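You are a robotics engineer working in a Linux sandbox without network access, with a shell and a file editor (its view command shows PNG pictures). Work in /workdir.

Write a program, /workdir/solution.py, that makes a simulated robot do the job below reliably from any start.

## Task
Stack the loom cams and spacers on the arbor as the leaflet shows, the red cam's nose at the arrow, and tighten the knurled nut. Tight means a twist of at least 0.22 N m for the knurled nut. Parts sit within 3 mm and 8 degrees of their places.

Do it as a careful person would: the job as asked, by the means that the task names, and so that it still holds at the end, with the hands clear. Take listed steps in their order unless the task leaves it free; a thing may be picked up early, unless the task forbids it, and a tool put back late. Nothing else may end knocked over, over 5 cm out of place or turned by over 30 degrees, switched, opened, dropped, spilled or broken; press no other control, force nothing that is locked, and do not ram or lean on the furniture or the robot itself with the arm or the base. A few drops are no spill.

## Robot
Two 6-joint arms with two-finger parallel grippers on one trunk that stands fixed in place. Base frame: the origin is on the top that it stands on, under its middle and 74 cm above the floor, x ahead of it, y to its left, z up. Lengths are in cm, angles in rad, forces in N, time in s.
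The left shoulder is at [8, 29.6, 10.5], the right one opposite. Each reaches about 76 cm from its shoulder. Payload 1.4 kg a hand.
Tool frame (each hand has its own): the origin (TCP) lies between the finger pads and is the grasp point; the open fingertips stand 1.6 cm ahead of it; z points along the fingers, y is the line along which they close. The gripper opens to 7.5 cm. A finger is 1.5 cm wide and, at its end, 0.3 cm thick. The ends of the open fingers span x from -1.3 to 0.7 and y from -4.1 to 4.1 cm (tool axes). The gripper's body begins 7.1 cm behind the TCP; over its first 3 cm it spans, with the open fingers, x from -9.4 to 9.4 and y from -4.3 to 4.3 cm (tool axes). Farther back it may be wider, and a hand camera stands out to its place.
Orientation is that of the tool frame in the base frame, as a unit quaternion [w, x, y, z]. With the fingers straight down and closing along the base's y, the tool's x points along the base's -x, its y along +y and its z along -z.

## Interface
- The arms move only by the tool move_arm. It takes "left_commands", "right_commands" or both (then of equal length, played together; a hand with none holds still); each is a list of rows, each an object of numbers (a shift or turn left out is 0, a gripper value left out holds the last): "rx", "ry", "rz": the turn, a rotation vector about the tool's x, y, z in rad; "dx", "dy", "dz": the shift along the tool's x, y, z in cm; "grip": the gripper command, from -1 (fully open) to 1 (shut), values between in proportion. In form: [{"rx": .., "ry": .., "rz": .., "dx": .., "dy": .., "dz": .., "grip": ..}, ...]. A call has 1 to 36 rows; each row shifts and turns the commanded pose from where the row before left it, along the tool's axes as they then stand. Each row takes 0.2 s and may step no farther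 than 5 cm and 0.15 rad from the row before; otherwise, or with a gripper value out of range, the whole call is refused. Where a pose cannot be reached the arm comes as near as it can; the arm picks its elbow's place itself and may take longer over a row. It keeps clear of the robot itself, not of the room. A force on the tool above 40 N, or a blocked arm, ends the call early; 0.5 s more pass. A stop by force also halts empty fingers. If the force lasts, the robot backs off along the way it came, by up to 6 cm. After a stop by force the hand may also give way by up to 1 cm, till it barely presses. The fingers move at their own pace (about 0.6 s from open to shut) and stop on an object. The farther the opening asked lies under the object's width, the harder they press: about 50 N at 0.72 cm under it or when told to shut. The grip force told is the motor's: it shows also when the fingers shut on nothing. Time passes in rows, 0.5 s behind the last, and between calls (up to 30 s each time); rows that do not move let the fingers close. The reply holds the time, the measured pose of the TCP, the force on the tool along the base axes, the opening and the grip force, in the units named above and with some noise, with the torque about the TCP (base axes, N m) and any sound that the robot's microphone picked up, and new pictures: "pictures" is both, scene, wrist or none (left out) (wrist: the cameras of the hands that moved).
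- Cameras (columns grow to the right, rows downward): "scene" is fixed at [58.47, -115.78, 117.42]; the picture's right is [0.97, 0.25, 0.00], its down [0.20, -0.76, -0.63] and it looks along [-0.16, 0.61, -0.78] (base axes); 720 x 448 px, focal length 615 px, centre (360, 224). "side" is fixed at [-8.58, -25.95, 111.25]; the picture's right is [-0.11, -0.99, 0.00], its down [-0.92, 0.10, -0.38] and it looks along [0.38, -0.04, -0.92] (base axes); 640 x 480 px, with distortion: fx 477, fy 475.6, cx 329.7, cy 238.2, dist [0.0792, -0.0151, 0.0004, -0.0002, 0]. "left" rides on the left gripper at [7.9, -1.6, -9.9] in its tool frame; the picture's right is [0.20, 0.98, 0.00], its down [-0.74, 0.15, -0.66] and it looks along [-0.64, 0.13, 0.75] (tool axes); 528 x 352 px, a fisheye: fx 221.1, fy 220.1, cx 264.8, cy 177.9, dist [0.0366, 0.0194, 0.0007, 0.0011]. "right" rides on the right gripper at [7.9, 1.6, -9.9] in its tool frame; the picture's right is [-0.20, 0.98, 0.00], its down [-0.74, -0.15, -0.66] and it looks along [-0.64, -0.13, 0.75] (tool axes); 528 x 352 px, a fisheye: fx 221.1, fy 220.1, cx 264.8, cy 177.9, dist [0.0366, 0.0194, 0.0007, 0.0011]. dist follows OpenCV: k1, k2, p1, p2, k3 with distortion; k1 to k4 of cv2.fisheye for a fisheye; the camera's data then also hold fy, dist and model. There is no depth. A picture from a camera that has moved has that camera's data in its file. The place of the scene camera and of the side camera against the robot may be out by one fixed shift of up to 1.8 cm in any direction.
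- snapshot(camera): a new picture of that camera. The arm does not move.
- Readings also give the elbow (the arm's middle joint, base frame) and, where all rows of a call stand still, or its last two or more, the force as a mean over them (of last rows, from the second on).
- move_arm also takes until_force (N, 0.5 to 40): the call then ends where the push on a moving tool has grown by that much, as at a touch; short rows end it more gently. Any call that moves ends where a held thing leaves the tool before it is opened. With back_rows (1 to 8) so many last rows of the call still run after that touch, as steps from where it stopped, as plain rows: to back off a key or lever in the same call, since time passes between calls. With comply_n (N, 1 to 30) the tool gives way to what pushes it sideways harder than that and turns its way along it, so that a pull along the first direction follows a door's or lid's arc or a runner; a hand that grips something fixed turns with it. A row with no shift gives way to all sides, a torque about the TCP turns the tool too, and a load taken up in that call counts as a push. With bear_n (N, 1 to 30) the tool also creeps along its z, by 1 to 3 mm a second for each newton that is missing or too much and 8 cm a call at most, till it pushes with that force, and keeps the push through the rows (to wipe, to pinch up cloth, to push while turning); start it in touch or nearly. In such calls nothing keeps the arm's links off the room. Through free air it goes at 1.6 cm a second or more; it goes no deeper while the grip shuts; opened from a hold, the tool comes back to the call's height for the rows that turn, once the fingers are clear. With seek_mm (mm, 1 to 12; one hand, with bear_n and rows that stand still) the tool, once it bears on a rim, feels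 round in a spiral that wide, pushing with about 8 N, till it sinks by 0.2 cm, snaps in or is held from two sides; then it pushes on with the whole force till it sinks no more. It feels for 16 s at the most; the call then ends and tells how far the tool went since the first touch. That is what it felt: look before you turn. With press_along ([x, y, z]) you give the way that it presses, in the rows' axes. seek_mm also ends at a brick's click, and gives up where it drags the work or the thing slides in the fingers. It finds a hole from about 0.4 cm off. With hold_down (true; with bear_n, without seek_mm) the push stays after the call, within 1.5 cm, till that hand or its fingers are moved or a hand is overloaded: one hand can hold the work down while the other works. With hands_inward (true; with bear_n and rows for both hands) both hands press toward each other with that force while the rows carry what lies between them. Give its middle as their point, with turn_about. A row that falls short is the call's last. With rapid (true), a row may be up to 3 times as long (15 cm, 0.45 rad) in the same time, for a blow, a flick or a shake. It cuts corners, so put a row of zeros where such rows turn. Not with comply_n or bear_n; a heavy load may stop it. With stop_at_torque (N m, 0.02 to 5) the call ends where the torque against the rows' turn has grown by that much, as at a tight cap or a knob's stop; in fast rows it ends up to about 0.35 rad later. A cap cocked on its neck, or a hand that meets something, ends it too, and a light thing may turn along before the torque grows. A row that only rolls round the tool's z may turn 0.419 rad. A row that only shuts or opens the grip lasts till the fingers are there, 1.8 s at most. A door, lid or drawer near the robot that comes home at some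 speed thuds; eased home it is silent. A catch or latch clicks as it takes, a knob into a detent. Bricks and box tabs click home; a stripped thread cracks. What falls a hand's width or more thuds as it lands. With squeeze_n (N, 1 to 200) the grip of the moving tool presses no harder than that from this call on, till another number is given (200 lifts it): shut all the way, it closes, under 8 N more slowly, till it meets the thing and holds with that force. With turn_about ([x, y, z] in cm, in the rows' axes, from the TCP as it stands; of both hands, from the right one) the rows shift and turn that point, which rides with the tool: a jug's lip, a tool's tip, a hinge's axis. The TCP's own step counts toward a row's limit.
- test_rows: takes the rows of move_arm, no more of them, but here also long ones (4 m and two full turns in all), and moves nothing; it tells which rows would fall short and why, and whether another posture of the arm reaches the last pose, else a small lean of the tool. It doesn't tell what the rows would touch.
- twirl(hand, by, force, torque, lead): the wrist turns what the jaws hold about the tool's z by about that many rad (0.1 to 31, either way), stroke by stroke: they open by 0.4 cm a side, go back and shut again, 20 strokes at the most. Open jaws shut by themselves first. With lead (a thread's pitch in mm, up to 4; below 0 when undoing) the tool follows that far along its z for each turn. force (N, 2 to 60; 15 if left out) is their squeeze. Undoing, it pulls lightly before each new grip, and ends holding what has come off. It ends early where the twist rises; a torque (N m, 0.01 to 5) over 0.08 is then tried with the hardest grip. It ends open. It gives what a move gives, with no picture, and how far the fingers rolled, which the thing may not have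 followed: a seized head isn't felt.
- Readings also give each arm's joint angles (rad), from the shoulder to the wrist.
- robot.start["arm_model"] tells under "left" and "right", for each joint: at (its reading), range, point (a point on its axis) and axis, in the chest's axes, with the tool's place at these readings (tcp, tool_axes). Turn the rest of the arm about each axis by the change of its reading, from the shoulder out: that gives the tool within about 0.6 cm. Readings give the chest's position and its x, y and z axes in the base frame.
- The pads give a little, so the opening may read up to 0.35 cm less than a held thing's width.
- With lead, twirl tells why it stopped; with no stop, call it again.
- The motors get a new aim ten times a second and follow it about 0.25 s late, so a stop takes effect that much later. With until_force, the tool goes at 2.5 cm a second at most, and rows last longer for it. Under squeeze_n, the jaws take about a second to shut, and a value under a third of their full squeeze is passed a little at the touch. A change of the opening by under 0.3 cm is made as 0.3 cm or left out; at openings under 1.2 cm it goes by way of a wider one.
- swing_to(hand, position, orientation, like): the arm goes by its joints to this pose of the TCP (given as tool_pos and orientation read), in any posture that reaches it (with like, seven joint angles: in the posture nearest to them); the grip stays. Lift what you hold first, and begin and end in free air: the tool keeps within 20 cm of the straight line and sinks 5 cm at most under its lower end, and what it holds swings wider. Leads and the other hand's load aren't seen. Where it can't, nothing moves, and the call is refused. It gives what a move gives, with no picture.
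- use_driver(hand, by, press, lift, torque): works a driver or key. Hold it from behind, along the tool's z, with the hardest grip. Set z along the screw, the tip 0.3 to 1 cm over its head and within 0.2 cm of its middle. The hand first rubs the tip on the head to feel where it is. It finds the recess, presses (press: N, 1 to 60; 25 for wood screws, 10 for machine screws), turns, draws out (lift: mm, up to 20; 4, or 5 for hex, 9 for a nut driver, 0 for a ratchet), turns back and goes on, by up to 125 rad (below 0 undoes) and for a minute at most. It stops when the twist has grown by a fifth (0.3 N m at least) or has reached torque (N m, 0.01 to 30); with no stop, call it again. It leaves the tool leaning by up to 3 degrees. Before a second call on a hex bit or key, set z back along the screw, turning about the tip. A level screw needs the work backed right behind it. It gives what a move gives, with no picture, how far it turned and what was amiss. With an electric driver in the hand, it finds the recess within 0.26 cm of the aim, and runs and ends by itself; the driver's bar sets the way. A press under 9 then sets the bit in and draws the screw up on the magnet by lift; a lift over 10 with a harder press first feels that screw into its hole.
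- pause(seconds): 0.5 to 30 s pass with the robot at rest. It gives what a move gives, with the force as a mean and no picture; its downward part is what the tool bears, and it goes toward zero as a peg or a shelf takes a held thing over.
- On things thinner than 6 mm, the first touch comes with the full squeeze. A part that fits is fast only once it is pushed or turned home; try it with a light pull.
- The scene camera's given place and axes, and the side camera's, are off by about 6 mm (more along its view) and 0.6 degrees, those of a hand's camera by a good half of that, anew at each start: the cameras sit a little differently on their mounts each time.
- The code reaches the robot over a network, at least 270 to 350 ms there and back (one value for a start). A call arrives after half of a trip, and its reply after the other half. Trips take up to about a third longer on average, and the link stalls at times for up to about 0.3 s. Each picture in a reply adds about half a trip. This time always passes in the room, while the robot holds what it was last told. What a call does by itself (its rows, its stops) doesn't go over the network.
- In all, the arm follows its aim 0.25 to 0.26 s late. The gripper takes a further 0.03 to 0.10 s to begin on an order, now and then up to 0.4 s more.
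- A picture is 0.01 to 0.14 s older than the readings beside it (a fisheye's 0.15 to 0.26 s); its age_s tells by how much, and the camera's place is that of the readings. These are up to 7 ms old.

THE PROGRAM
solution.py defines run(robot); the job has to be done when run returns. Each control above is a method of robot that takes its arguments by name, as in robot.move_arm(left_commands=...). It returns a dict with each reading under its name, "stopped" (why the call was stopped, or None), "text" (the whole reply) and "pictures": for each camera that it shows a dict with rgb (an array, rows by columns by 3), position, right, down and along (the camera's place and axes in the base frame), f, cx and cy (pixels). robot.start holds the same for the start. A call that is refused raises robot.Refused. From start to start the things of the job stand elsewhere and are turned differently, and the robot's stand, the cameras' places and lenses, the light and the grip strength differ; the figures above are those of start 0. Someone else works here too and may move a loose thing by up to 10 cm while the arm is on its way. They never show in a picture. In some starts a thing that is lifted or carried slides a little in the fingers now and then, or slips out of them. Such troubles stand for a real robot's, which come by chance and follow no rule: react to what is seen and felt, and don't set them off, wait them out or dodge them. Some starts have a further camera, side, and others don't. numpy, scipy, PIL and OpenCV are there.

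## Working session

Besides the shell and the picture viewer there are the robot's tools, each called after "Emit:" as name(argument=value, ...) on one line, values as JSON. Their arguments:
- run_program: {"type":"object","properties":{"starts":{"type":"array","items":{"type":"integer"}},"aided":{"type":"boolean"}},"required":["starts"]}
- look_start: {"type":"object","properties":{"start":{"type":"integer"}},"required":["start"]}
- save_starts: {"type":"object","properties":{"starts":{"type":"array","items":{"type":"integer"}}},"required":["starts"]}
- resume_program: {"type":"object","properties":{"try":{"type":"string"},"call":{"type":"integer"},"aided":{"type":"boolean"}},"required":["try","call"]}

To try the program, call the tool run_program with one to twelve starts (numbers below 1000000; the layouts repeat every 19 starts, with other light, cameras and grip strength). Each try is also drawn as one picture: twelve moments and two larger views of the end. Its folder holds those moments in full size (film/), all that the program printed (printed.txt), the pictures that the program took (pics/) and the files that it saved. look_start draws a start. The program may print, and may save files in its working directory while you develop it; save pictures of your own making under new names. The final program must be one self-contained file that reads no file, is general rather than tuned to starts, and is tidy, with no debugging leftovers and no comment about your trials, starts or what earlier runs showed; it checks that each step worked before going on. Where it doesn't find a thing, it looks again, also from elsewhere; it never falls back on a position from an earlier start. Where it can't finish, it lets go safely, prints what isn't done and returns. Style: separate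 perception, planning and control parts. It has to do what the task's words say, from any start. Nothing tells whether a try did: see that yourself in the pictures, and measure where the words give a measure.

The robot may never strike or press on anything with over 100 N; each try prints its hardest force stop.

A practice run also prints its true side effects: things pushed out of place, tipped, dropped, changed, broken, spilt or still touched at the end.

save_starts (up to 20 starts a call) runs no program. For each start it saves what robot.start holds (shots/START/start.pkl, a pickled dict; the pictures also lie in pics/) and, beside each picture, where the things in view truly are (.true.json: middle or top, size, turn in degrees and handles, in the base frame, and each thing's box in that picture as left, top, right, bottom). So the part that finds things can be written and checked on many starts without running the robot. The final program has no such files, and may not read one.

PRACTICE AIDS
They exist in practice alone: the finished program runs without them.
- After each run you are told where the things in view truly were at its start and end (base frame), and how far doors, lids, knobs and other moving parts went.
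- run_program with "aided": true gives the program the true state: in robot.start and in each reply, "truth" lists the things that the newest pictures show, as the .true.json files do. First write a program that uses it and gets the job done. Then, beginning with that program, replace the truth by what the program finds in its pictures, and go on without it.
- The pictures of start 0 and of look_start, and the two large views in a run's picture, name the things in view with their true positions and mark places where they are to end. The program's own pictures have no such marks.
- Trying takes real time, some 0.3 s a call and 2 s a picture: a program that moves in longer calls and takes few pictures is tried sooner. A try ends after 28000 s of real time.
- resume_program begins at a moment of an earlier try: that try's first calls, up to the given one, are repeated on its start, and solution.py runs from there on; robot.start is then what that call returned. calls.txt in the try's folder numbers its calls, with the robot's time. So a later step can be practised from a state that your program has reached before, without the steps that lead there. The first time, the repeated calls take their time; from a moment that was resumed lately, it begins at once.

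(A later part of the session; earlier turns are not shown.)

```bash
cd /workdir; ls dev dev/src; wc -l dev/src/*.py solution.py; cat dev/src/g_job.py
```

```text
dev:
build.py
cal1.py
cal2.pkl
cal2.py
cal3.pkl
cal3.py
cal4.pkl
cal4.py
common.py
e1.py
e10.py
e2.py
e3.py
e4.py
e5.py
e6.py
e7.py
e8.py
e9.py
ed.py
endpics.py
endyaw.py
final.py
fing.py
fing2.py
fing3.py
hm.py
lint.py
obst.py
off.py
rec.py
sc.py
show.py
sol.py
solution_036.py
src
src_024
src_025
src_025pre
src_026
src_027pre
src_028
src_029
src_033
src_034
src_036
sv.py
t_13.py
t_2093.py
t_33.py
t_33b.py
t_33c.py
t_abs.py
t_arb.py
t_arb2.py
t_ba.py
t_berth.py
t_body.py
t_body2.py
t_body3.py
t_body4.py
t_body5.py
t_body6.py
t_body7.py
t_bore.py
t_cal.py
t_cal2.py
t_det.py
t_false.py
t_flip.py
t_foot.py
t_grasp.py
t_kal.py
t_kin.py
t_leaf.py
t_leaf2.py
t_leaf3.py
t_leaf4.py
t_lf.py
t_lf2.py
t_lf3.py
t_lf4.py
t_lf5.py
t_lf6.py
t_lost.py
t_n120.py
t_noside.py
t_nut.py
t_nut2.py
t_nutdown.py
t_odd0.py
t_odd1.py
t_odd2.py
t_odd3.py
t_odd4.py
t_oor.py
t_oor2.py
t_oor3.py
t_oor4.py
t_plate.py
t_play.py
t_reach.py
t_rest.py
t_ring.py
t_ring2.py
t_ring3.py
t_ring4.py
t_ring5.py
t_search.py
t_slide.py
t_slip.py
t_stand.py
t_stand2.py
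t_strain.py
t_tilt.py
t_way.py
t_way2.py
t_way3.py
t_wind.py
vis0.py
vw.py
x1.py
x2.py
x3.py
x4.py
xlib.py

dev/src:
a_head.py
b_see.py
c_kin.py
d_plan.py
e_ctl.py
f_job.py
g_job.py
   198 dev/src/a_head.py
   499 dev/src/b_see.py
   303 dev/src/c_kin.py
   291 dev/src/d_plan.py
   147 dev/src/e_ctl.py
   178 dev/src/f_job.py
   470 dev/src/g_job.py
  2060 solution.py
  4146 total


class Handler:
    """The skills with which a hand takes a part, carries it and puts it on the arbor."""

    def __init__(self, cell):
        self.cell, self.world = cell, cell.world
        self.taken_as = None  # the held part's pose in the tool's frame when it was gripped or last slid

    def sight(self, arm, part):
        """Measures anew a part that lies under the hand."""
        world, kind = self.world, part.kind
        view = self.cell.look(arm)[0].behind(world.arbor()[2:])
        if part.stands:
            return
        z = np.nan_to_num(world.resting_height(part.pose[:3, 3]), nan=PLATE_TOP)
        guess = part.pose if part.askew else flat_pose(*part.pose[:2, 3], yaw_of(part.pose), z)
        doubt = doubt_of(kind, 0.5, 0.4, 0.1 if part.askew else 0.015, 0.1)
        fit = best_fit(view, kind, [guess], doubt)
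        if fit.support < 0.65:  # the other arm may have measured it, and the two can be some cm apart
            nearby = [other.pose for other in find_parts(view, guess[:3, 3], 9, world.resting_height)
                      if other.kind.name == kind.name and other.certainty > SURE and gap(other.pose, guess) < 4.5]
            fit = best_fit(view, kind, [guess] + [shifted(guess, (pose - guess)[:3, 3]) for pose in nearby], doubt)
        say("sight", part.kind.name, fit.support, fit.in_sight, twist_between(part.pose, fit.pose), fit.pose[2, 3], view=view, show=[(OUTLINES[part.kind], fit.pose)])
        if kind is NUT and is_upturned(view, fit):
            raise Trouble("the nut lies upside down")
        if fit.support < 0.5:
            self.cell.note_parts(view, kind)
            raise Trouble(f"the {kind.name} is not where it was seen")
        part.pose = make_pose(part.pose[:3, :3] if part.askew else turn(2, yaw_of(fit.pose)), fit.pose[:3, 3])

    def approach(self, part, grasp, stages):
        """Steers the fingers by the hand's camera through stages: heights above the grasp, each with its tolerance."""
        arm = self.cell.arm(grasp.model.hand)
        arm.set_opening(grasp.opening)
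        self.cell.travel(arm, arm.model.angles(raised(part.pose @ grasp.pose, GraspPlanner.READY)))
        self.sight(arm, part)
        for height, tolerance in stages:
            for tries_left in (4, 3, 2, 1, 0):
                arm.reach(raised(part.pose @ grasp.pose, height), tolerance, 1 if height == 0 else 3)
                self.sight(arm, part)
                miss = twist_between(arm.tool, raised(part.pose @ grasp.pose, height))[:3]
                say("miss", height, miss)
                if length(miss) < (1.3 * tolerance if tries_left > 2 else 0.4 * part.kind.height):
                    break
            else:
                raise Trouble(f"the {arm.hand} hand does not get to the {part.kind.name}")
        return arm

    def shove(self, part, start, way):
        """Slides a part along the table or tips it over, with the shut fingertips."""
        arm = self.approach(part, start, [(0.1, 0.12)])
        for offset in way:
            arm.push(shifted(part.pose @ start.pose, offset))
            say("shove", twist_between(arm.model.tool(arm.aim), arm.tool))
        part.pose = flat_pose(*arm.tool[:2, 3], yaw_of(part.pose))
        self.rise(arm)

    def grip(self, arm, part):
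        """Shuts the fingers on a part that lies between them."""
        arm.set_opening(0)
        say("grip", arm.opening, arm.squeeze)
        if not arm.holds(part.kind):
            raise Trouble(f"the fingers closed to {arm.opening} cm, which does not fit the {part.kind.name}")
        in_tool = inverse(arm.tool) @ part.pose
        self.taken_as = shifted(in_tool, (0, -in_tool[1, 3], 0))
        arm.load = Part(part.kind, self.taken_as)

    def take(self, part, grasp):
        """Grips a part on the table and lifts it."""
        arm = self.approach(part, grasp, [(part.kind.height + 0.6, 0.3), (0, 0.2)])
        self.grip(arm, part)
        self.world.parts.remove(part)
        arm.reach(raised(arm.tool, GraspPlanner.READY), 0.6, 1)
        self.watch_load(arm)
        return arm

    def watch_load(self, arm, measure=True):
        """Checks that the part is still in the fingers and measures how it sits there; tells if the plate was seen."""
        view, plate_seen = self.cell.look(arm)
        kind = arm.load.kind
        if not arm.holds(kind):
            raise Trouble(f"the {kind.name} has slipped out of the fingers")
        if not measure:
            return plate_seen
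        guess = arm.tool @ self.taken_as
        fit = fit_part(view, kind, guess, doubt_of(kind, 0.2, 0.2, 0.02, 0.1), 7, arm.tool @ arm.load.pose)
        if fit.support < 0.5 and not self.on_stud(arm):
            slides = np.c_[0.6 * bearing(np.arange(0, 360, 60) * DEG)[:, (0, 2, 1)], np.zeros((6, 3))]
            guesses = arm.tool @ displaced(arm.load.pose, slides)
            slid = best_fit(view, kind, guesses, doubt_of(kind, 0.2, 0.2, 0.04, 0.1))
            if slid.support > 0.75:
                say("SLID", fit.support)
                fit, self.taken_as = slid, inverse(arm.tool) @ slid.pose
        say("load", fit.support, plate_seen, twist_between(np.eye(4), inverse(guess) @ fit.pose),
            twist_between(np.eye(4), inverse(self.world.plate) @ fit.pose), view=view, show=[(OUTLINES[kind], fit.pose), (PLATE_OUTLINE + ARBOR_OUTLINE, self.world.plate)])
        if fit.support > 0.5:
            arm.load.pose = inverse(arm.tool) @ fit.pose
        return plate_seen

    def on_stud(self, arm):
        """Whether the held part is down on the arbor or just over its end."""
        part = arm.tool @ arm.load.pose
        return gap(part, self.world.plate) < 2 and part[2, 3] < STUD_TOP + 1

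    def set_down(self, arm, spot):
        """Puts the held part on the table; returns it as it then lies."""
        self.cell.travel(arm, arm.model.angles(raised(spot, GraspPlanner.READY) @ inverse(arm.load.pose)))
        self.watch_load(arm)
        arm.reach(raised(spot, 1) @ inverse(arm.load.pose), 0.3, 2)
        for depth in (0.1, 0.4, 0.7, 1.0):
            if arm.push(raised(spot, -depth) @ inverse(arm.load.pose)) > 0.3:
                break
        arm.push(raised(arm.tool, -0.1))  # with the push still on, the opening fingers would strike the table
        self.world.parts.append(Part(arm.load.kind, spot, 1.0, True))
        self.let_go(arm)
        return self.world.parts[-1]

    def on_arbor(self, arm, step, z, spin=0.0):
        """The tool's pose that has the held part's underside at this height on the arbor's axis."""
        load = arm.load.pose
        yaw = yaw_of(self.world.place(step) if arm.load.kind.is_cam else arm.tool @ load)
        place = flat_pose(*self.world.plate[:2, 3], yaw + spin, z)
        return arm.model.tool(arm.within_reach(leaned(arm.model, place, inverse(load), lean_allowed(z))[0]))

    def hover(self, arm, planner, holds):
        """Brings the hand over the arbor in the best of these poses in the part's frame, and returns that one."""
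        best, z = holds[planner.costs_at_arbor(arm.model, holds).argmin()], STUD_TOP + 2
        self.cell.travel(arm, leaned(arm.model, self.world.place(planner.step, z), best, lean_allowed(z))[0])
        return best

    def carry_to_arbor(self, arm, planner):
        spins = [0] if arm.load.kind.is_cam else np.arange(0, 2 * np.pi, 10 * DEG)
        self.hover(arm, planner, make_pose(turn(2, spins), (0, 0, 0)) @ inverse(arm.load.pose))
        self.watch_load(arm)

    def centre(self, arm, step, z, measure=True, tolerance=0.12):
        """Brings the held part on to the arbor's axis at this height, as the hand's camera sees both."""
        for _ in range(5):
            arm.reach(self.on_arbor(arm, step, z), 0.7 * tolerance, 2)
            plate_seen = self.watch_load(arm, measure)
            miss = twist_between(arm.tool @ arm.load.pose, self.on_arbor(arm, step, z) @ arm.load.pose)
            say("centre", z, miss, "lean", tilt_of(arm.tool @ arm.load.pose) / DEG)
            if plate_seen and length(miss[:2]) < tolerance and abs(miss[2]) < 0.25:
                return
        if not plate_seen or length(miss[:2]) > 2 * tolerance:
            raise Trouble(f"the {arm.load.kind.name} does not come to rest over the arbor")

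    def lower(self, arm, step, z, most_lag):
        """Lowers the held part along the arbor's axis; if it lags, it is wriggled under a light push."""
        wriggle = (0.05 if arm.load.kind.is_cam else 0.25) * np.sign(arm.angles[5])
        for deeper, spin in ((0, 0), (0.2, wriggle), (0.3, -wriggle), (0.4, wriggle), (0.4, -wriggle)):
            lag = arm.push(self.on_arbor(arm, step, z - deeper, spin)) - deeper
            say("down", z, deeper, lag)
            if lag < most_lag:
                return
        raise Trouble(f"the {arm.load.kind.name} catches on the arbor")

    def deepest(self, arm, step, tools):
        """The lowest height on the shank for the part, from which the palm stays clear of the stud.

        tools gives the tool's pose for a height of the part.
        """
        heights = np.arange(self.world.place(step)[2, 3], SHANK_TOP, 0.2)
        angles = arm.model.angles(np.array([tools(z) for z in heights]))
        room = arm.model.clearance(angles, arm.model.body_spheres(), self.world.arbor())
        return heights[room < 0.3].max(initial=heights[0] - 0.2) + 0.2

    def feel_nut(self, arm, step):
        """Rests the held nut on the stud's end, beside its bore, to learn how far it sits from the camera.

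        The picture tells the nut's direction well, but its shiny chamfers blur its size and so its distance.
        """
        aside = 0.9 * arm.tool[:3, 1] * (1, 1, 0)
        arm.reach(shifted(self.on_arbor(arm, step, STUD_TOP + 0.6), aside), 0.15, 2)
        for depth in (0.5, 0.8, 1.1):
            if arm.push(shifted(self.on_arbor(arm, step, STUD_TOP - depth), aside)) > 0.45:
                break
        else:
            raise Trouble("the nut does not meet the stud")
        self.watch_load(arm, measure=False)
        nut = arm.tool @ arm.load.pose
        ray = transform(nut, (0, 0, NUT.height)) - (arm.tool @ arm.model.mount)[:3, 3]
        say("felt", transform(inverse(self.world.plate), nut[:3, 3]))
        arm.load.pose = inverse(arm.tool) @ shifted(nut, ray * (STUD_TOP - nut[2, 3]) / ray[2])
        arm.push(shifted(self.on_arbor(arm, step, STUD_TOP + 0.5), aside))

    def thread(self, arm, step):
        """Sets the held nut on the stud, or slides a cam or ring down the shank as far as the hand can go."""
        if arm.load.kind is NUT:
            self.centre(arm, step, STUD_TOP + 0.7, tolerance=0.2)
            self.feel_nut(arm, step)
            self.centre(arm, step, STUD_TOP + 0.4, measure=False, tolerance=0.1)
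            self.lower(arm, step, STUD_TOP - 0.8, 0.4)
            return
        self.centre(arm, step, STUD_TOP + 0.45)
        self.lower(arm, step, STUD_TOP - 0.8, 0.5)
        lowest = self.deepest(arm, step, lambda z: self.on_arbor(arm, step, z))
        entered = max(SHANK_TOP - 1.1, self.world.place(step)[2, 3] - 0.2)
        self.centre(arm, step, SHANK_TOP + 0.4)
        self.lower(arm, step, entered, 0.5)
        for z in np.arange(lowest, entered, 3.0)[::-1]:
            self.lower(arm, step, z, 0.6)
        self.watch_load(arm)

    def retake(self, arm, step, part, hold):
        """With the hand over the arbor: grips a part that hangs on it and lifts it off."""
        def tools(z):
            place = flat_pose(*part.middle[:2], yaw_of(part.pose), z)
            return arm.model.tool(leaned(arm.model, place, hold, lean_allowed(z))[0])

        underside = max(part.middle[2] - part.kind.height / 2 - 0.3, self.world.place(step)[2, 3] + 0.1)
        if underside < self.deepest(arm, step, tools):
            raise Trouble(f"the {part.kind.name} is stuck on the shank, below the fingers' reach")
        arm.set_opening(2 * part.kind.radius + 2)
        for z in (max(underside + 2, SHANK_TOP), underside):
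            arm.reach(tools(z), 0.2, 3)
        self.grip(arm, part)
        self.rise(arm)

    def rise(self, arm):
        """Lifts the hand straight up till it is clear of the arbor or of the parts, leaning it as the wrist needs."""
        tool = arm.tool
        height = FINGERTIP + (STUD_TOP + 1.2 if gap(tool, self.world.plate) < 3 else GraspPlanner.READY)
        arm.aim = arm.angles if tool[2, 3] < arm.model.tool(arm.aim)[2, 3] else arm.aim
        for z in np.arange(height, tool[2, 3], -3.0)[::-1]:
            tips = flat_pose(*tool[:2, 3], 0, z - FINGERTIP)
            goal = leaned(arm.model, tips, inverse(tips) @ raised(tool, z - tool[2, 3]), 25 * DEG)[0]
            arm.follow(arm.line(arm.model.tool(goal), 1.0))

    def let_go(self, arm):
        """Opens the fingers and lifts them clear."""
        width, arm.load = 2 * arm.load.kind.radius + 0.6 if arm.load else 0, None
        arm.set_opening(max(arm.opening, width) + 1.0)
        self.rise(arm)


class NutTurner:
    """Turns the nut down the stud with the fingers, stroke by stroke, and feels for the twist at its seat."""
    TIPS, OPENING = 13.1, 5.0  # the fingertips' height, which is clear of the collar, and their opening between strokes
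    ROW = 0.125  # the turn of one row
    TIGHT = 0.34  # the rise of the twist in N m over that of the running nut: the 0.22 asked for, and a margin
    MOST_TURN = 60

    def __init__(self, cell):
        self.cell, self.world, self.readings = cell, cell.world, []

    def stroke(self, arm):
        """The longest run of angles through which the hand can turn clockwise about the arbor's axis."""
        places = make_pose(turn(2, -np.arange(0, 4 * np.pi, self.ROW)), (*self.world.plate[:2, 3], self.TIPS))
        angles = leaned(arm.model, places, make_pose(hand_down(0, 0), (0, 0, FINGERTIP)), 4 * DEG)[0]
        free = arm.model.nominal.leeway(angles) > LEEWAY - 0.015
        hand = arm.model.hand_spheres(self.OPENING)
        free[free] = arm.model.clearance(angles[free], hand, self.cell.obstacles(arm)) > 0.3
        runs = [list(run) for is_free, run in itertools.groupby(range(len(free)), free.__getitem__) if is_free]
        return angles[max(runs, key=len, default=[])]

    def rises(self):
        """The readings of the twist, less what the joints' friction and the running nut show."""
        return np.subtract(self.readings, min(np.median(self.readings), 0.2))

    def tight(self):
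        if not self.readings:
            return False
        return self.rises()[-1] > self.TIGHT or len(self.readings) > 8 and self.rises()[-8:].min() > 0.8 * self.TIGHT

    def tighten(self, arm):
        """With the hand round the nut or just over it: turns it till it is tight, and lets go of it."""
        turned, arm.load = 0, None
        while turned < self.MOST_TURN:
            arm.set_opening(self.OPENING)
            self.cell.look(arm)
            path = self.stroke(arm)
            if len(path) < 6:
                raise Trouble(f"the {arm.hand} hand has no room to turn the nut")
            back = path[abs(path[:, 5] - arm.angles[5]).argmin()::-1]
            arm.follow([*arm.line(arm.model.tool(back[0])), *back[1:]])
            arm.reach(arm.model.tool(path[0]), 0.12, 3)
            arm.set_opening(0)
            if not arm.holds(NUT):
                raise Trouble(f"the fingers closed to {arm.opening} cm, which does not fit the nut")
            row = 1
            while row < len(path):
                count = 3 if self.readings and self.rises()[-1] < 0.1 else 1
                arm.follow(path[row:row + count])
                self.readings.append(arm.torque)
                row += count
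                if self.tight():
                    say("tight", turned + row * self.ROW, np.array(self.readings[-10:]), np.median(self.readings))
                    arm.set_opening(self.OPENING)
                    return
            turned += (len(path) - 1) * self.ROW
            say("stroke", turned, np.array(self.readings[-10:]), transform(inverse(self.world.plate) @ arm.tool, (0, 0, FINGERTIP)))
        raise Trouble("the nut does not get tight")


class Job:
    """Works through the leaflet's steps.  Each move starts from what is held and seen, so mishaps are made good."""
    MOST_MOVES = 30  # for one step

    def __init__(self, robot):
        self.cell = Cell(robot)
        self.world, self.handler, self.turner = self.cell.world, Handler(self.cell), NutTurner(self.cell)
        self.at_arbor = None  # the arm that may have left the step's part on the arbor
        self.threaded = False  # whether the part was felt to go on the arbor before it was let go
        self.failures_with_hold = 0

    @property
    def step(self):
        return len(self.world.stack)

    @property
    def kind(self):
        return STEPS[self.step][0]

    def holder(self):
        return next((arm for arm in self.cell.arms if arm.load), None)

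    def planner(self, part=None):
        cell = self.cell
        obstacles = {arm.model: self.world.obstacles(part) + cell.other(arm).room_taken_at_rest() for arm in cell.arms}
        return GraspPlanner(self.world, self.step, obstacles, cell.rng)

    def fetch(self):
        """Takes up the step's part, or brings it to lie so that it can be taken to the arbor."""
        part = self.cell.find(self.kind)
        part.certainty = min(part.certainty, SURE + 0.05)  # should this go wrong, others of its kind come first
        planner = self.planner(part)
        grasp, spot = planner.choose(part)
        say("plan", part.kind.name, part.pose[:3, 3], tilt_of(part.pose) / DEG, part.kind is UPTURNED_NUT, *(() if grasp is None else (grasp.model.hand, np.arcsin(grasp.pose[2, 0]) / DEG, None if spot is None else spot[:2, 3])))
        if grasp is None:
            self.handler.shove(part, *planner.plan_shove(part))
            return
        arm, self.failures_with_hold = self.handler.take(part, grasp), 0
        if spot is not None:
            part = self.handler.set_down(arm, spot)
            if part.stands:
                self.handler.shove(part, *self.planner(part).plan_shove(part))

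    def put_aside(self, arm):
        cost, spot = self.planner().plan_set_down(arm.model, inverse(arm.load.pose), arm.tool)
        if not np.isfinite(cost):
            raise Trouble(f"there is no room to put the {arm.load.kind.name} down")
        self.handler.set_down(arm, spot)

    def mount(self, arm):
        """Puts the held part on the arbor and lets go of it, the nut once it is tight."""
        self.handler.carry_to_arbor(arm, self.planner())
        self.handler.thread(arm, self.step)
        self.at_arbor, self.threaded = arm, True
        if self.kind is NUT:
            self.turner.tighten(arm)
        self.handler.let_go(arm)

    def find_on_arbor(self, arm):
        """The step's part as the hand's camera shows it on the arbor, or None, and whether it is seated there."""
        world, kind, seat = self.world, self.kind, self.world.place(self.step)
        view = self.cell.look(arm)[0].behind(world.arbor(0.25)[2:4])
        square = doubt_of(kind, 0.07, 0.25, 0.02, 0.08)
        fit, least = fit_part(view, kind, seat, square, 5), 0.45
        if not self.threaded or fit.support < least:
            higher = [world.place(self.step, z) for z in np.arange(seat[2, 3] + 0.8, STUD_TOP - 0.5, 0.8)]
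            fits, least = [fit, best_fit(view, kind, higher, square)], 0.6
            if kind is not NUT:
                top = world.place(self.step, SHANK_TOP)
                askew = [top @ flat_pose(0, 0, yaw * DEG) for yaw in (-30, 0, 30)]
                caught = [*askew, *leaning_all_round(raised(top, -0.4))]
                fits.append(best_fit(view, kind, caught, doubt_of(kind, 0.3, 0.3, 0.1, 0.3)))
            fit = max(fits, key=lambda fit: fit.support)
        off = twist_between(seat, fit.pose)
        say("placed", self.threaded, fit.support, fit.in_sight, off, view=view, show=[(OUTLINES[kind], fit.pose)])
        if fit.in_sight < 0.4 or fit.support < least:
            return None, False
        return Part(kind, fit.pose), abs(off[2]) < 0.5 and length(off[3:6 if kind.is_cam else 5]) < 8 * DEG

    def inspect(self, arm):
        """Checks by eye that the step is done; a part that is on the arbor but not home is taken on from there."""
        loose_nut = self.kind is NUT and not self.turner.tight()
        part, seated = self.find_on_arbor(arm)
        if loose_nut or not seated:
            planner = self.planner()
            hold = self.handler.hover(arm, planner, planner.poses)
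            part, seated = self.find_on_arbor(arm)
        if seated and not loose_nut:
            self.world.stack.append(self.kind)
        elif part and self.kind is NUT:
            self.turner.tighten(arm)
            self.handler.rise(arm)
            return
        elif part:
            self.handler.retake(arm, self.step, part, hold)
        self.at_arbor, self.threaded = None, False

    def make_move(self):
        arm = self.holder()
        if arm and self.failures_with_hold >= 2:
            self.put_aside(arm)
        elif arm:
            self.mount(arm)
        elif self.at_arbor:
            self.inspect(self.at_arbor)
        else:
            self.fetch()

    def recover(self):
        """After a mishap: notes where a lost part may be, and lifts the hands clear."""
        for arm in self.cell.arms:
            if arm.load and arm.holds(arm.load.kind):
                self.failures_with_hold += 1
                self.handler.rise(arm)
            elif not arm.parked:
                if arm.load:
                    self.world.parts.append(Part(self.kind, flat_pose(*arm.tool[:2, 3]), SURE))
                    self.at_arbor = arm if gap(arm.tool, self.world.plate) < 6 else None
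                self.handler.let_go(arm)

    def note_mishap(self, again):
        """What went wrong may have upset the part; a posture in which it keeps going wrong is shunned."""
        self.threaded = False
        self.world.fallen.add(self.kind)
        for arm in self.cell.arms:
            arm.model.setbacks += [arm.angles] if again and not arm.parked else []

    def do_step(self):
        step, mishaps, upset = self.step, [], False
        for _ in range(self.MOST_MOVES):
            try:
                if upset:
                    self.recover()
                upset = False
                self.make_move()
            except Trouble as trouble:
                print(f"Step {step + 1}: {trouble}.")
                say("TROUBLE", trouble)
                self.note_mishap(again=bool(mishaps))
                mishaps, upset = [*mishaps, trouble], True
            if self.step > step:
                for arm in self.cell.arms:
                    arm.model.setbacks.clear()
                return
            if sum(isinstance(mishap, NotFound) for mishap in mishaps) == 2:
                break
        raise Trouble(f"the {self.kind.name} did not go on after {len(mishaps)} mishaps")

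    def carry_out(self):
        self.cell.prepare()
        while self.step < len(STEPS):
            self.do_step()

    def withdraw(self):
        """Puts down what a hand still holds and draws both arms back from the work."""
        for _ in range(3):
            with carrying_on("On drawing back"):
                if self.step < len(STEPS):
                    self.recover()
                if self.holder():
                    self.put_aside(self.holder())
                for arm in self.cell.arms:
                    self.cell.park(arm)
                return


def run(robot):
    job = Job(robot)
    try:
        job.carry_out()
        print(f"Done: all parts are seated on the arbor, and the nut took {job.turner.rises()[-1]:.2f} N m.")
    except Trouble as trouble:
        print(f"Stopped: {trouble}.  Not done: {', '.join(kind.name for kind, _ in STEPS[job.step:])}.")
    job.withdraw()
```

```bash
cd /workdir; cat dev/src/e_ctl.py
```

```text
# ======================================================================================================================
# CONTROL
# ======================================================================================================================

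class Arm:
    """Drives one soft arm.

    Friction holds each joint anywhere within some play about its command.  The rows take up that play whenever a
    joint turns back, and what error is left is read and made good by further calls.
    """
    STEP_KEYS = ("dx", "dy", "dz", "rx", "ry", "rz")
    MOST_STRAIN = 5.5  # a tool that stays farther than this from its command is held back by something
    BERTH = 2.5  # the robot stops an arm that comes about this near to the other one

    def __init__(self, robot, hand):
        self.robot, self.hand, self.model = robot, hand, ArmModel(robot.start, hand)
        self.play = np.array([0.006, 0.017, 0.013, 0.010, 0.012, 0.012])
        self.slack = np.zeros(6)  # where in its play each joint's command stands, from -1 to 1
        self.load = None  # the held Part, with its pose in the tool's frame
        self.rest = None  # the angles at which it is out of the way
        self.sightings = 0  # how many of its camera's pictures have served its calibration
        self.read(robot.start)
        self.aim, self.command = self.angles, self.reading

    def read(self, reply):
        self.angles = self.model.nominal.from_readings(reply[f"{self.hand}_joint angles"])
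        self.opening, self.squeeze = reply[f"{self.hand}_gripper_width"], reply[f"{self.hand}_gripper_force"]
        self.reading, self.torque = read_pose(reply, self.hand), reply[f"{self.hand}_ft_torque"][2]
        return reply

    @property
    def tool(self):
        return self.model.tool(self.angles)

    @property
    def parked(self):
        return self.rest is None or abs(self.angles - self.rest).max() < 0.1

    def spheres(self):
        held = [part_spheres(self.load.kind, self.load.pose)] if self.load else []
        return np.vstack([self.model.hand_spheres(self.opening)] + held)

    def solids(self):
        return self.model.solids(self.angles, self.opening)

    def room_taken(self):
        return [solid.grown(self.BERTH) for solid in self.solids()]

    def room_taken_at_rest(self):
        """With a cm to spare, as it does not come to rest exactly."""
        return [solid.grown(self.BERTH + 1) for solid in self.model.solids(self.rest, FULL_OPENING)]

    def load_solids(self):
        return [part_solid(self.load.kind, self.tool @ self.load.pose)] if self.load else []

    def send(self, rows):
        """Plays rows, and keeps track of the pose that they leave the robot commanded to."""
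        try:
            reply = self.read(self.robot.move_arm(**{f"{self.hand}_commands": rows}))
        except self.robot.Refused as refusal:
            raise Trouble(f"the {self.hand} arm refused to move: {refusal}") from refusal
        for row in rows:
            self.command = self.command @ displaced(np.eye(4), [row.get(key, 0) for key in self.STEP_KEYS])
        if reply["stopped"] or "out of reach" in reply["text"] and "grip" not in rows[0]:
            self.aim, self.slack, self.command = self.angles, np.zeros(6), self.reading
            self.model.setbacks += [] if reply["stopped"] else [self.angles]
            raise Trouble(f"the {self.hand} arm stopped short: {reply['stopped'] or 'out of reach'}")

    def rows_through(self, poses):
        steps = twist_between(np.eye(4), inverse(poses[:-1]) @ poses[1:])
        return [dict(zip(self.STEP_KEYS, map(float, step))) for step in steps]

    def rows(self, path):
        """The rows that lead from the aim through a path of angles, and the slack at their end."""
        slack, commands = self.slack, [self.aim + self.play * self.slack]
        for before, angles in zip([self.aim, *path], path):
            slack = np.clip(slack + (angles - before) / 0.001, -1, 1)
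            command = angles + self.play * slack
            step = twist_between(*self.model.nominal.tool([commands[-1], command]))
            count = 1 + int(max(length(step[:3]) / 4.5, length(step[3:]) / 0.14))
            commands += list(np.linspace(commands[-1], command, count + 1)[1:])
        return self.rows_through(self.model.nominal.tool(commands)), slack

    def follow(self, path):
        """Plays a path of angles, one a row, and waits for the arm to come to rest."""
        rows, slack = self.rows([*path, path[-1]])
        for first in range(0, len(rows), 36):
            self.send(rows[first:first + 36])
        self.aim, self.slack = path[-1], slack
        strain = twist_between(self.command, self.reading)
        if length(strain[:3]) > self.MOST_STRAIN:
            self.send(self.rows_through(displaced(self.command, np.outer(np.linspace(0, 0.85, 8), strain))))
            self.aim, self.slack = self.angles, np.zeros(6)
            raise Trouble(f"the {self.hand} arm is held back by something")

    def swing(self, corners, pace=2.6):
        """The path from the aim by way of corners in joint space, easing into and out of each leg."""
        legs = []
        for a, b in zip([self.aim, *corners], corners):
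            at_full_pace = max(length((b - a) * JOINT_SWEEP) / pace, abs(b - a).sum() / 0.09)
            count = 1 + int(at_full_pace + 1.5 * min(1, abs(b - a).max() / 0.1))
            ramp = np.minimum(np.minimum(np.arange(count), np.arange(count)[::-1]) + 1, 2.5).cumsum()
            legs.append(a + np.outer(ramp / ramp[-1], b - a))
        return np.vstack(legs)

    def line(self, tool, pace=0.6):
        """The path from the aim straight to a pose of the tool."""
        self.within_reach(self.model.angles(tool))
        start = self.model.tool(self.aim)
        twist = twist_between(start, tool)
        count = 1 + int(max(length(twist[:3]) / pace, length(twist[3:]) / 0.06))
        return self.within_reach(self.model.angles(displaced(start, np.outer(np.arange(1, count + 1) / count, twist))))

    def within_reach(self, angles):
        if np.isnan(angles).any() or self.model.nominal.leeway(angles).min() < -0.03:
            raise Trouble(f"the {self.hand} arm cannot reach where it should")
        low, high = self.model.nominal.limits
        return np.clip(angles, low + 0.03, high - 0.03)

    def reach(self, tool, tolerance=0.15, calls=4, pace=0.6):
        """Goes straight to a pose in free air, and corrects till the readings agree with it."""
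        goal = self.within_reach(self.model.angles(tool))
        for _ in range(calls):
            miss = twist_between(self.tool, self.model.tool(goal))
            if length(miss[:3]) < tolerance and length(miss[3:]) < tolerance / 6:
                return
            self.aim, before, slack = self.angles, self.angles, self.slack
            self.follow(self.line(self.model.tool(goal), pace))
            self.learn_play(goal - before, self.angles - before, self.slack - slack)

    def push(self, tool, pace=0.3):
        """Goes straight towards a pose where something may be in the way; returns by how much it stays above it."""
        self.follow(self.line(tool, pace))
        return self.tool[2, 3] - self.model.tool(self.aim)[2, 3]

    def learn_play(self, asked, made, slack_change):
        moved, turned_back = made * np.sign(asked) > 0.001, (abs(slack_change) > 1.5) & (abs(asked) < 0.08)
        self.play = np.clip(self.play + 0.15 * turned_back * np.sign(asked) * (asked - made), 0.002, 0.03)
        self.slack = self.slack * np.where(~moved & (abs(asked) > 0.002), 0.75, 1)

    def set_opening(self, opening):
        self.send([{"grip": float(np.clip(1 - 2 * opening / FULL_OPENING, -1, 1))}, {"dx": 0.0}])

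    def holds(self, kind):
        return -0.45 < self.opening - 2 * kind.radius < 0.3 and self.squeeze > 8
```

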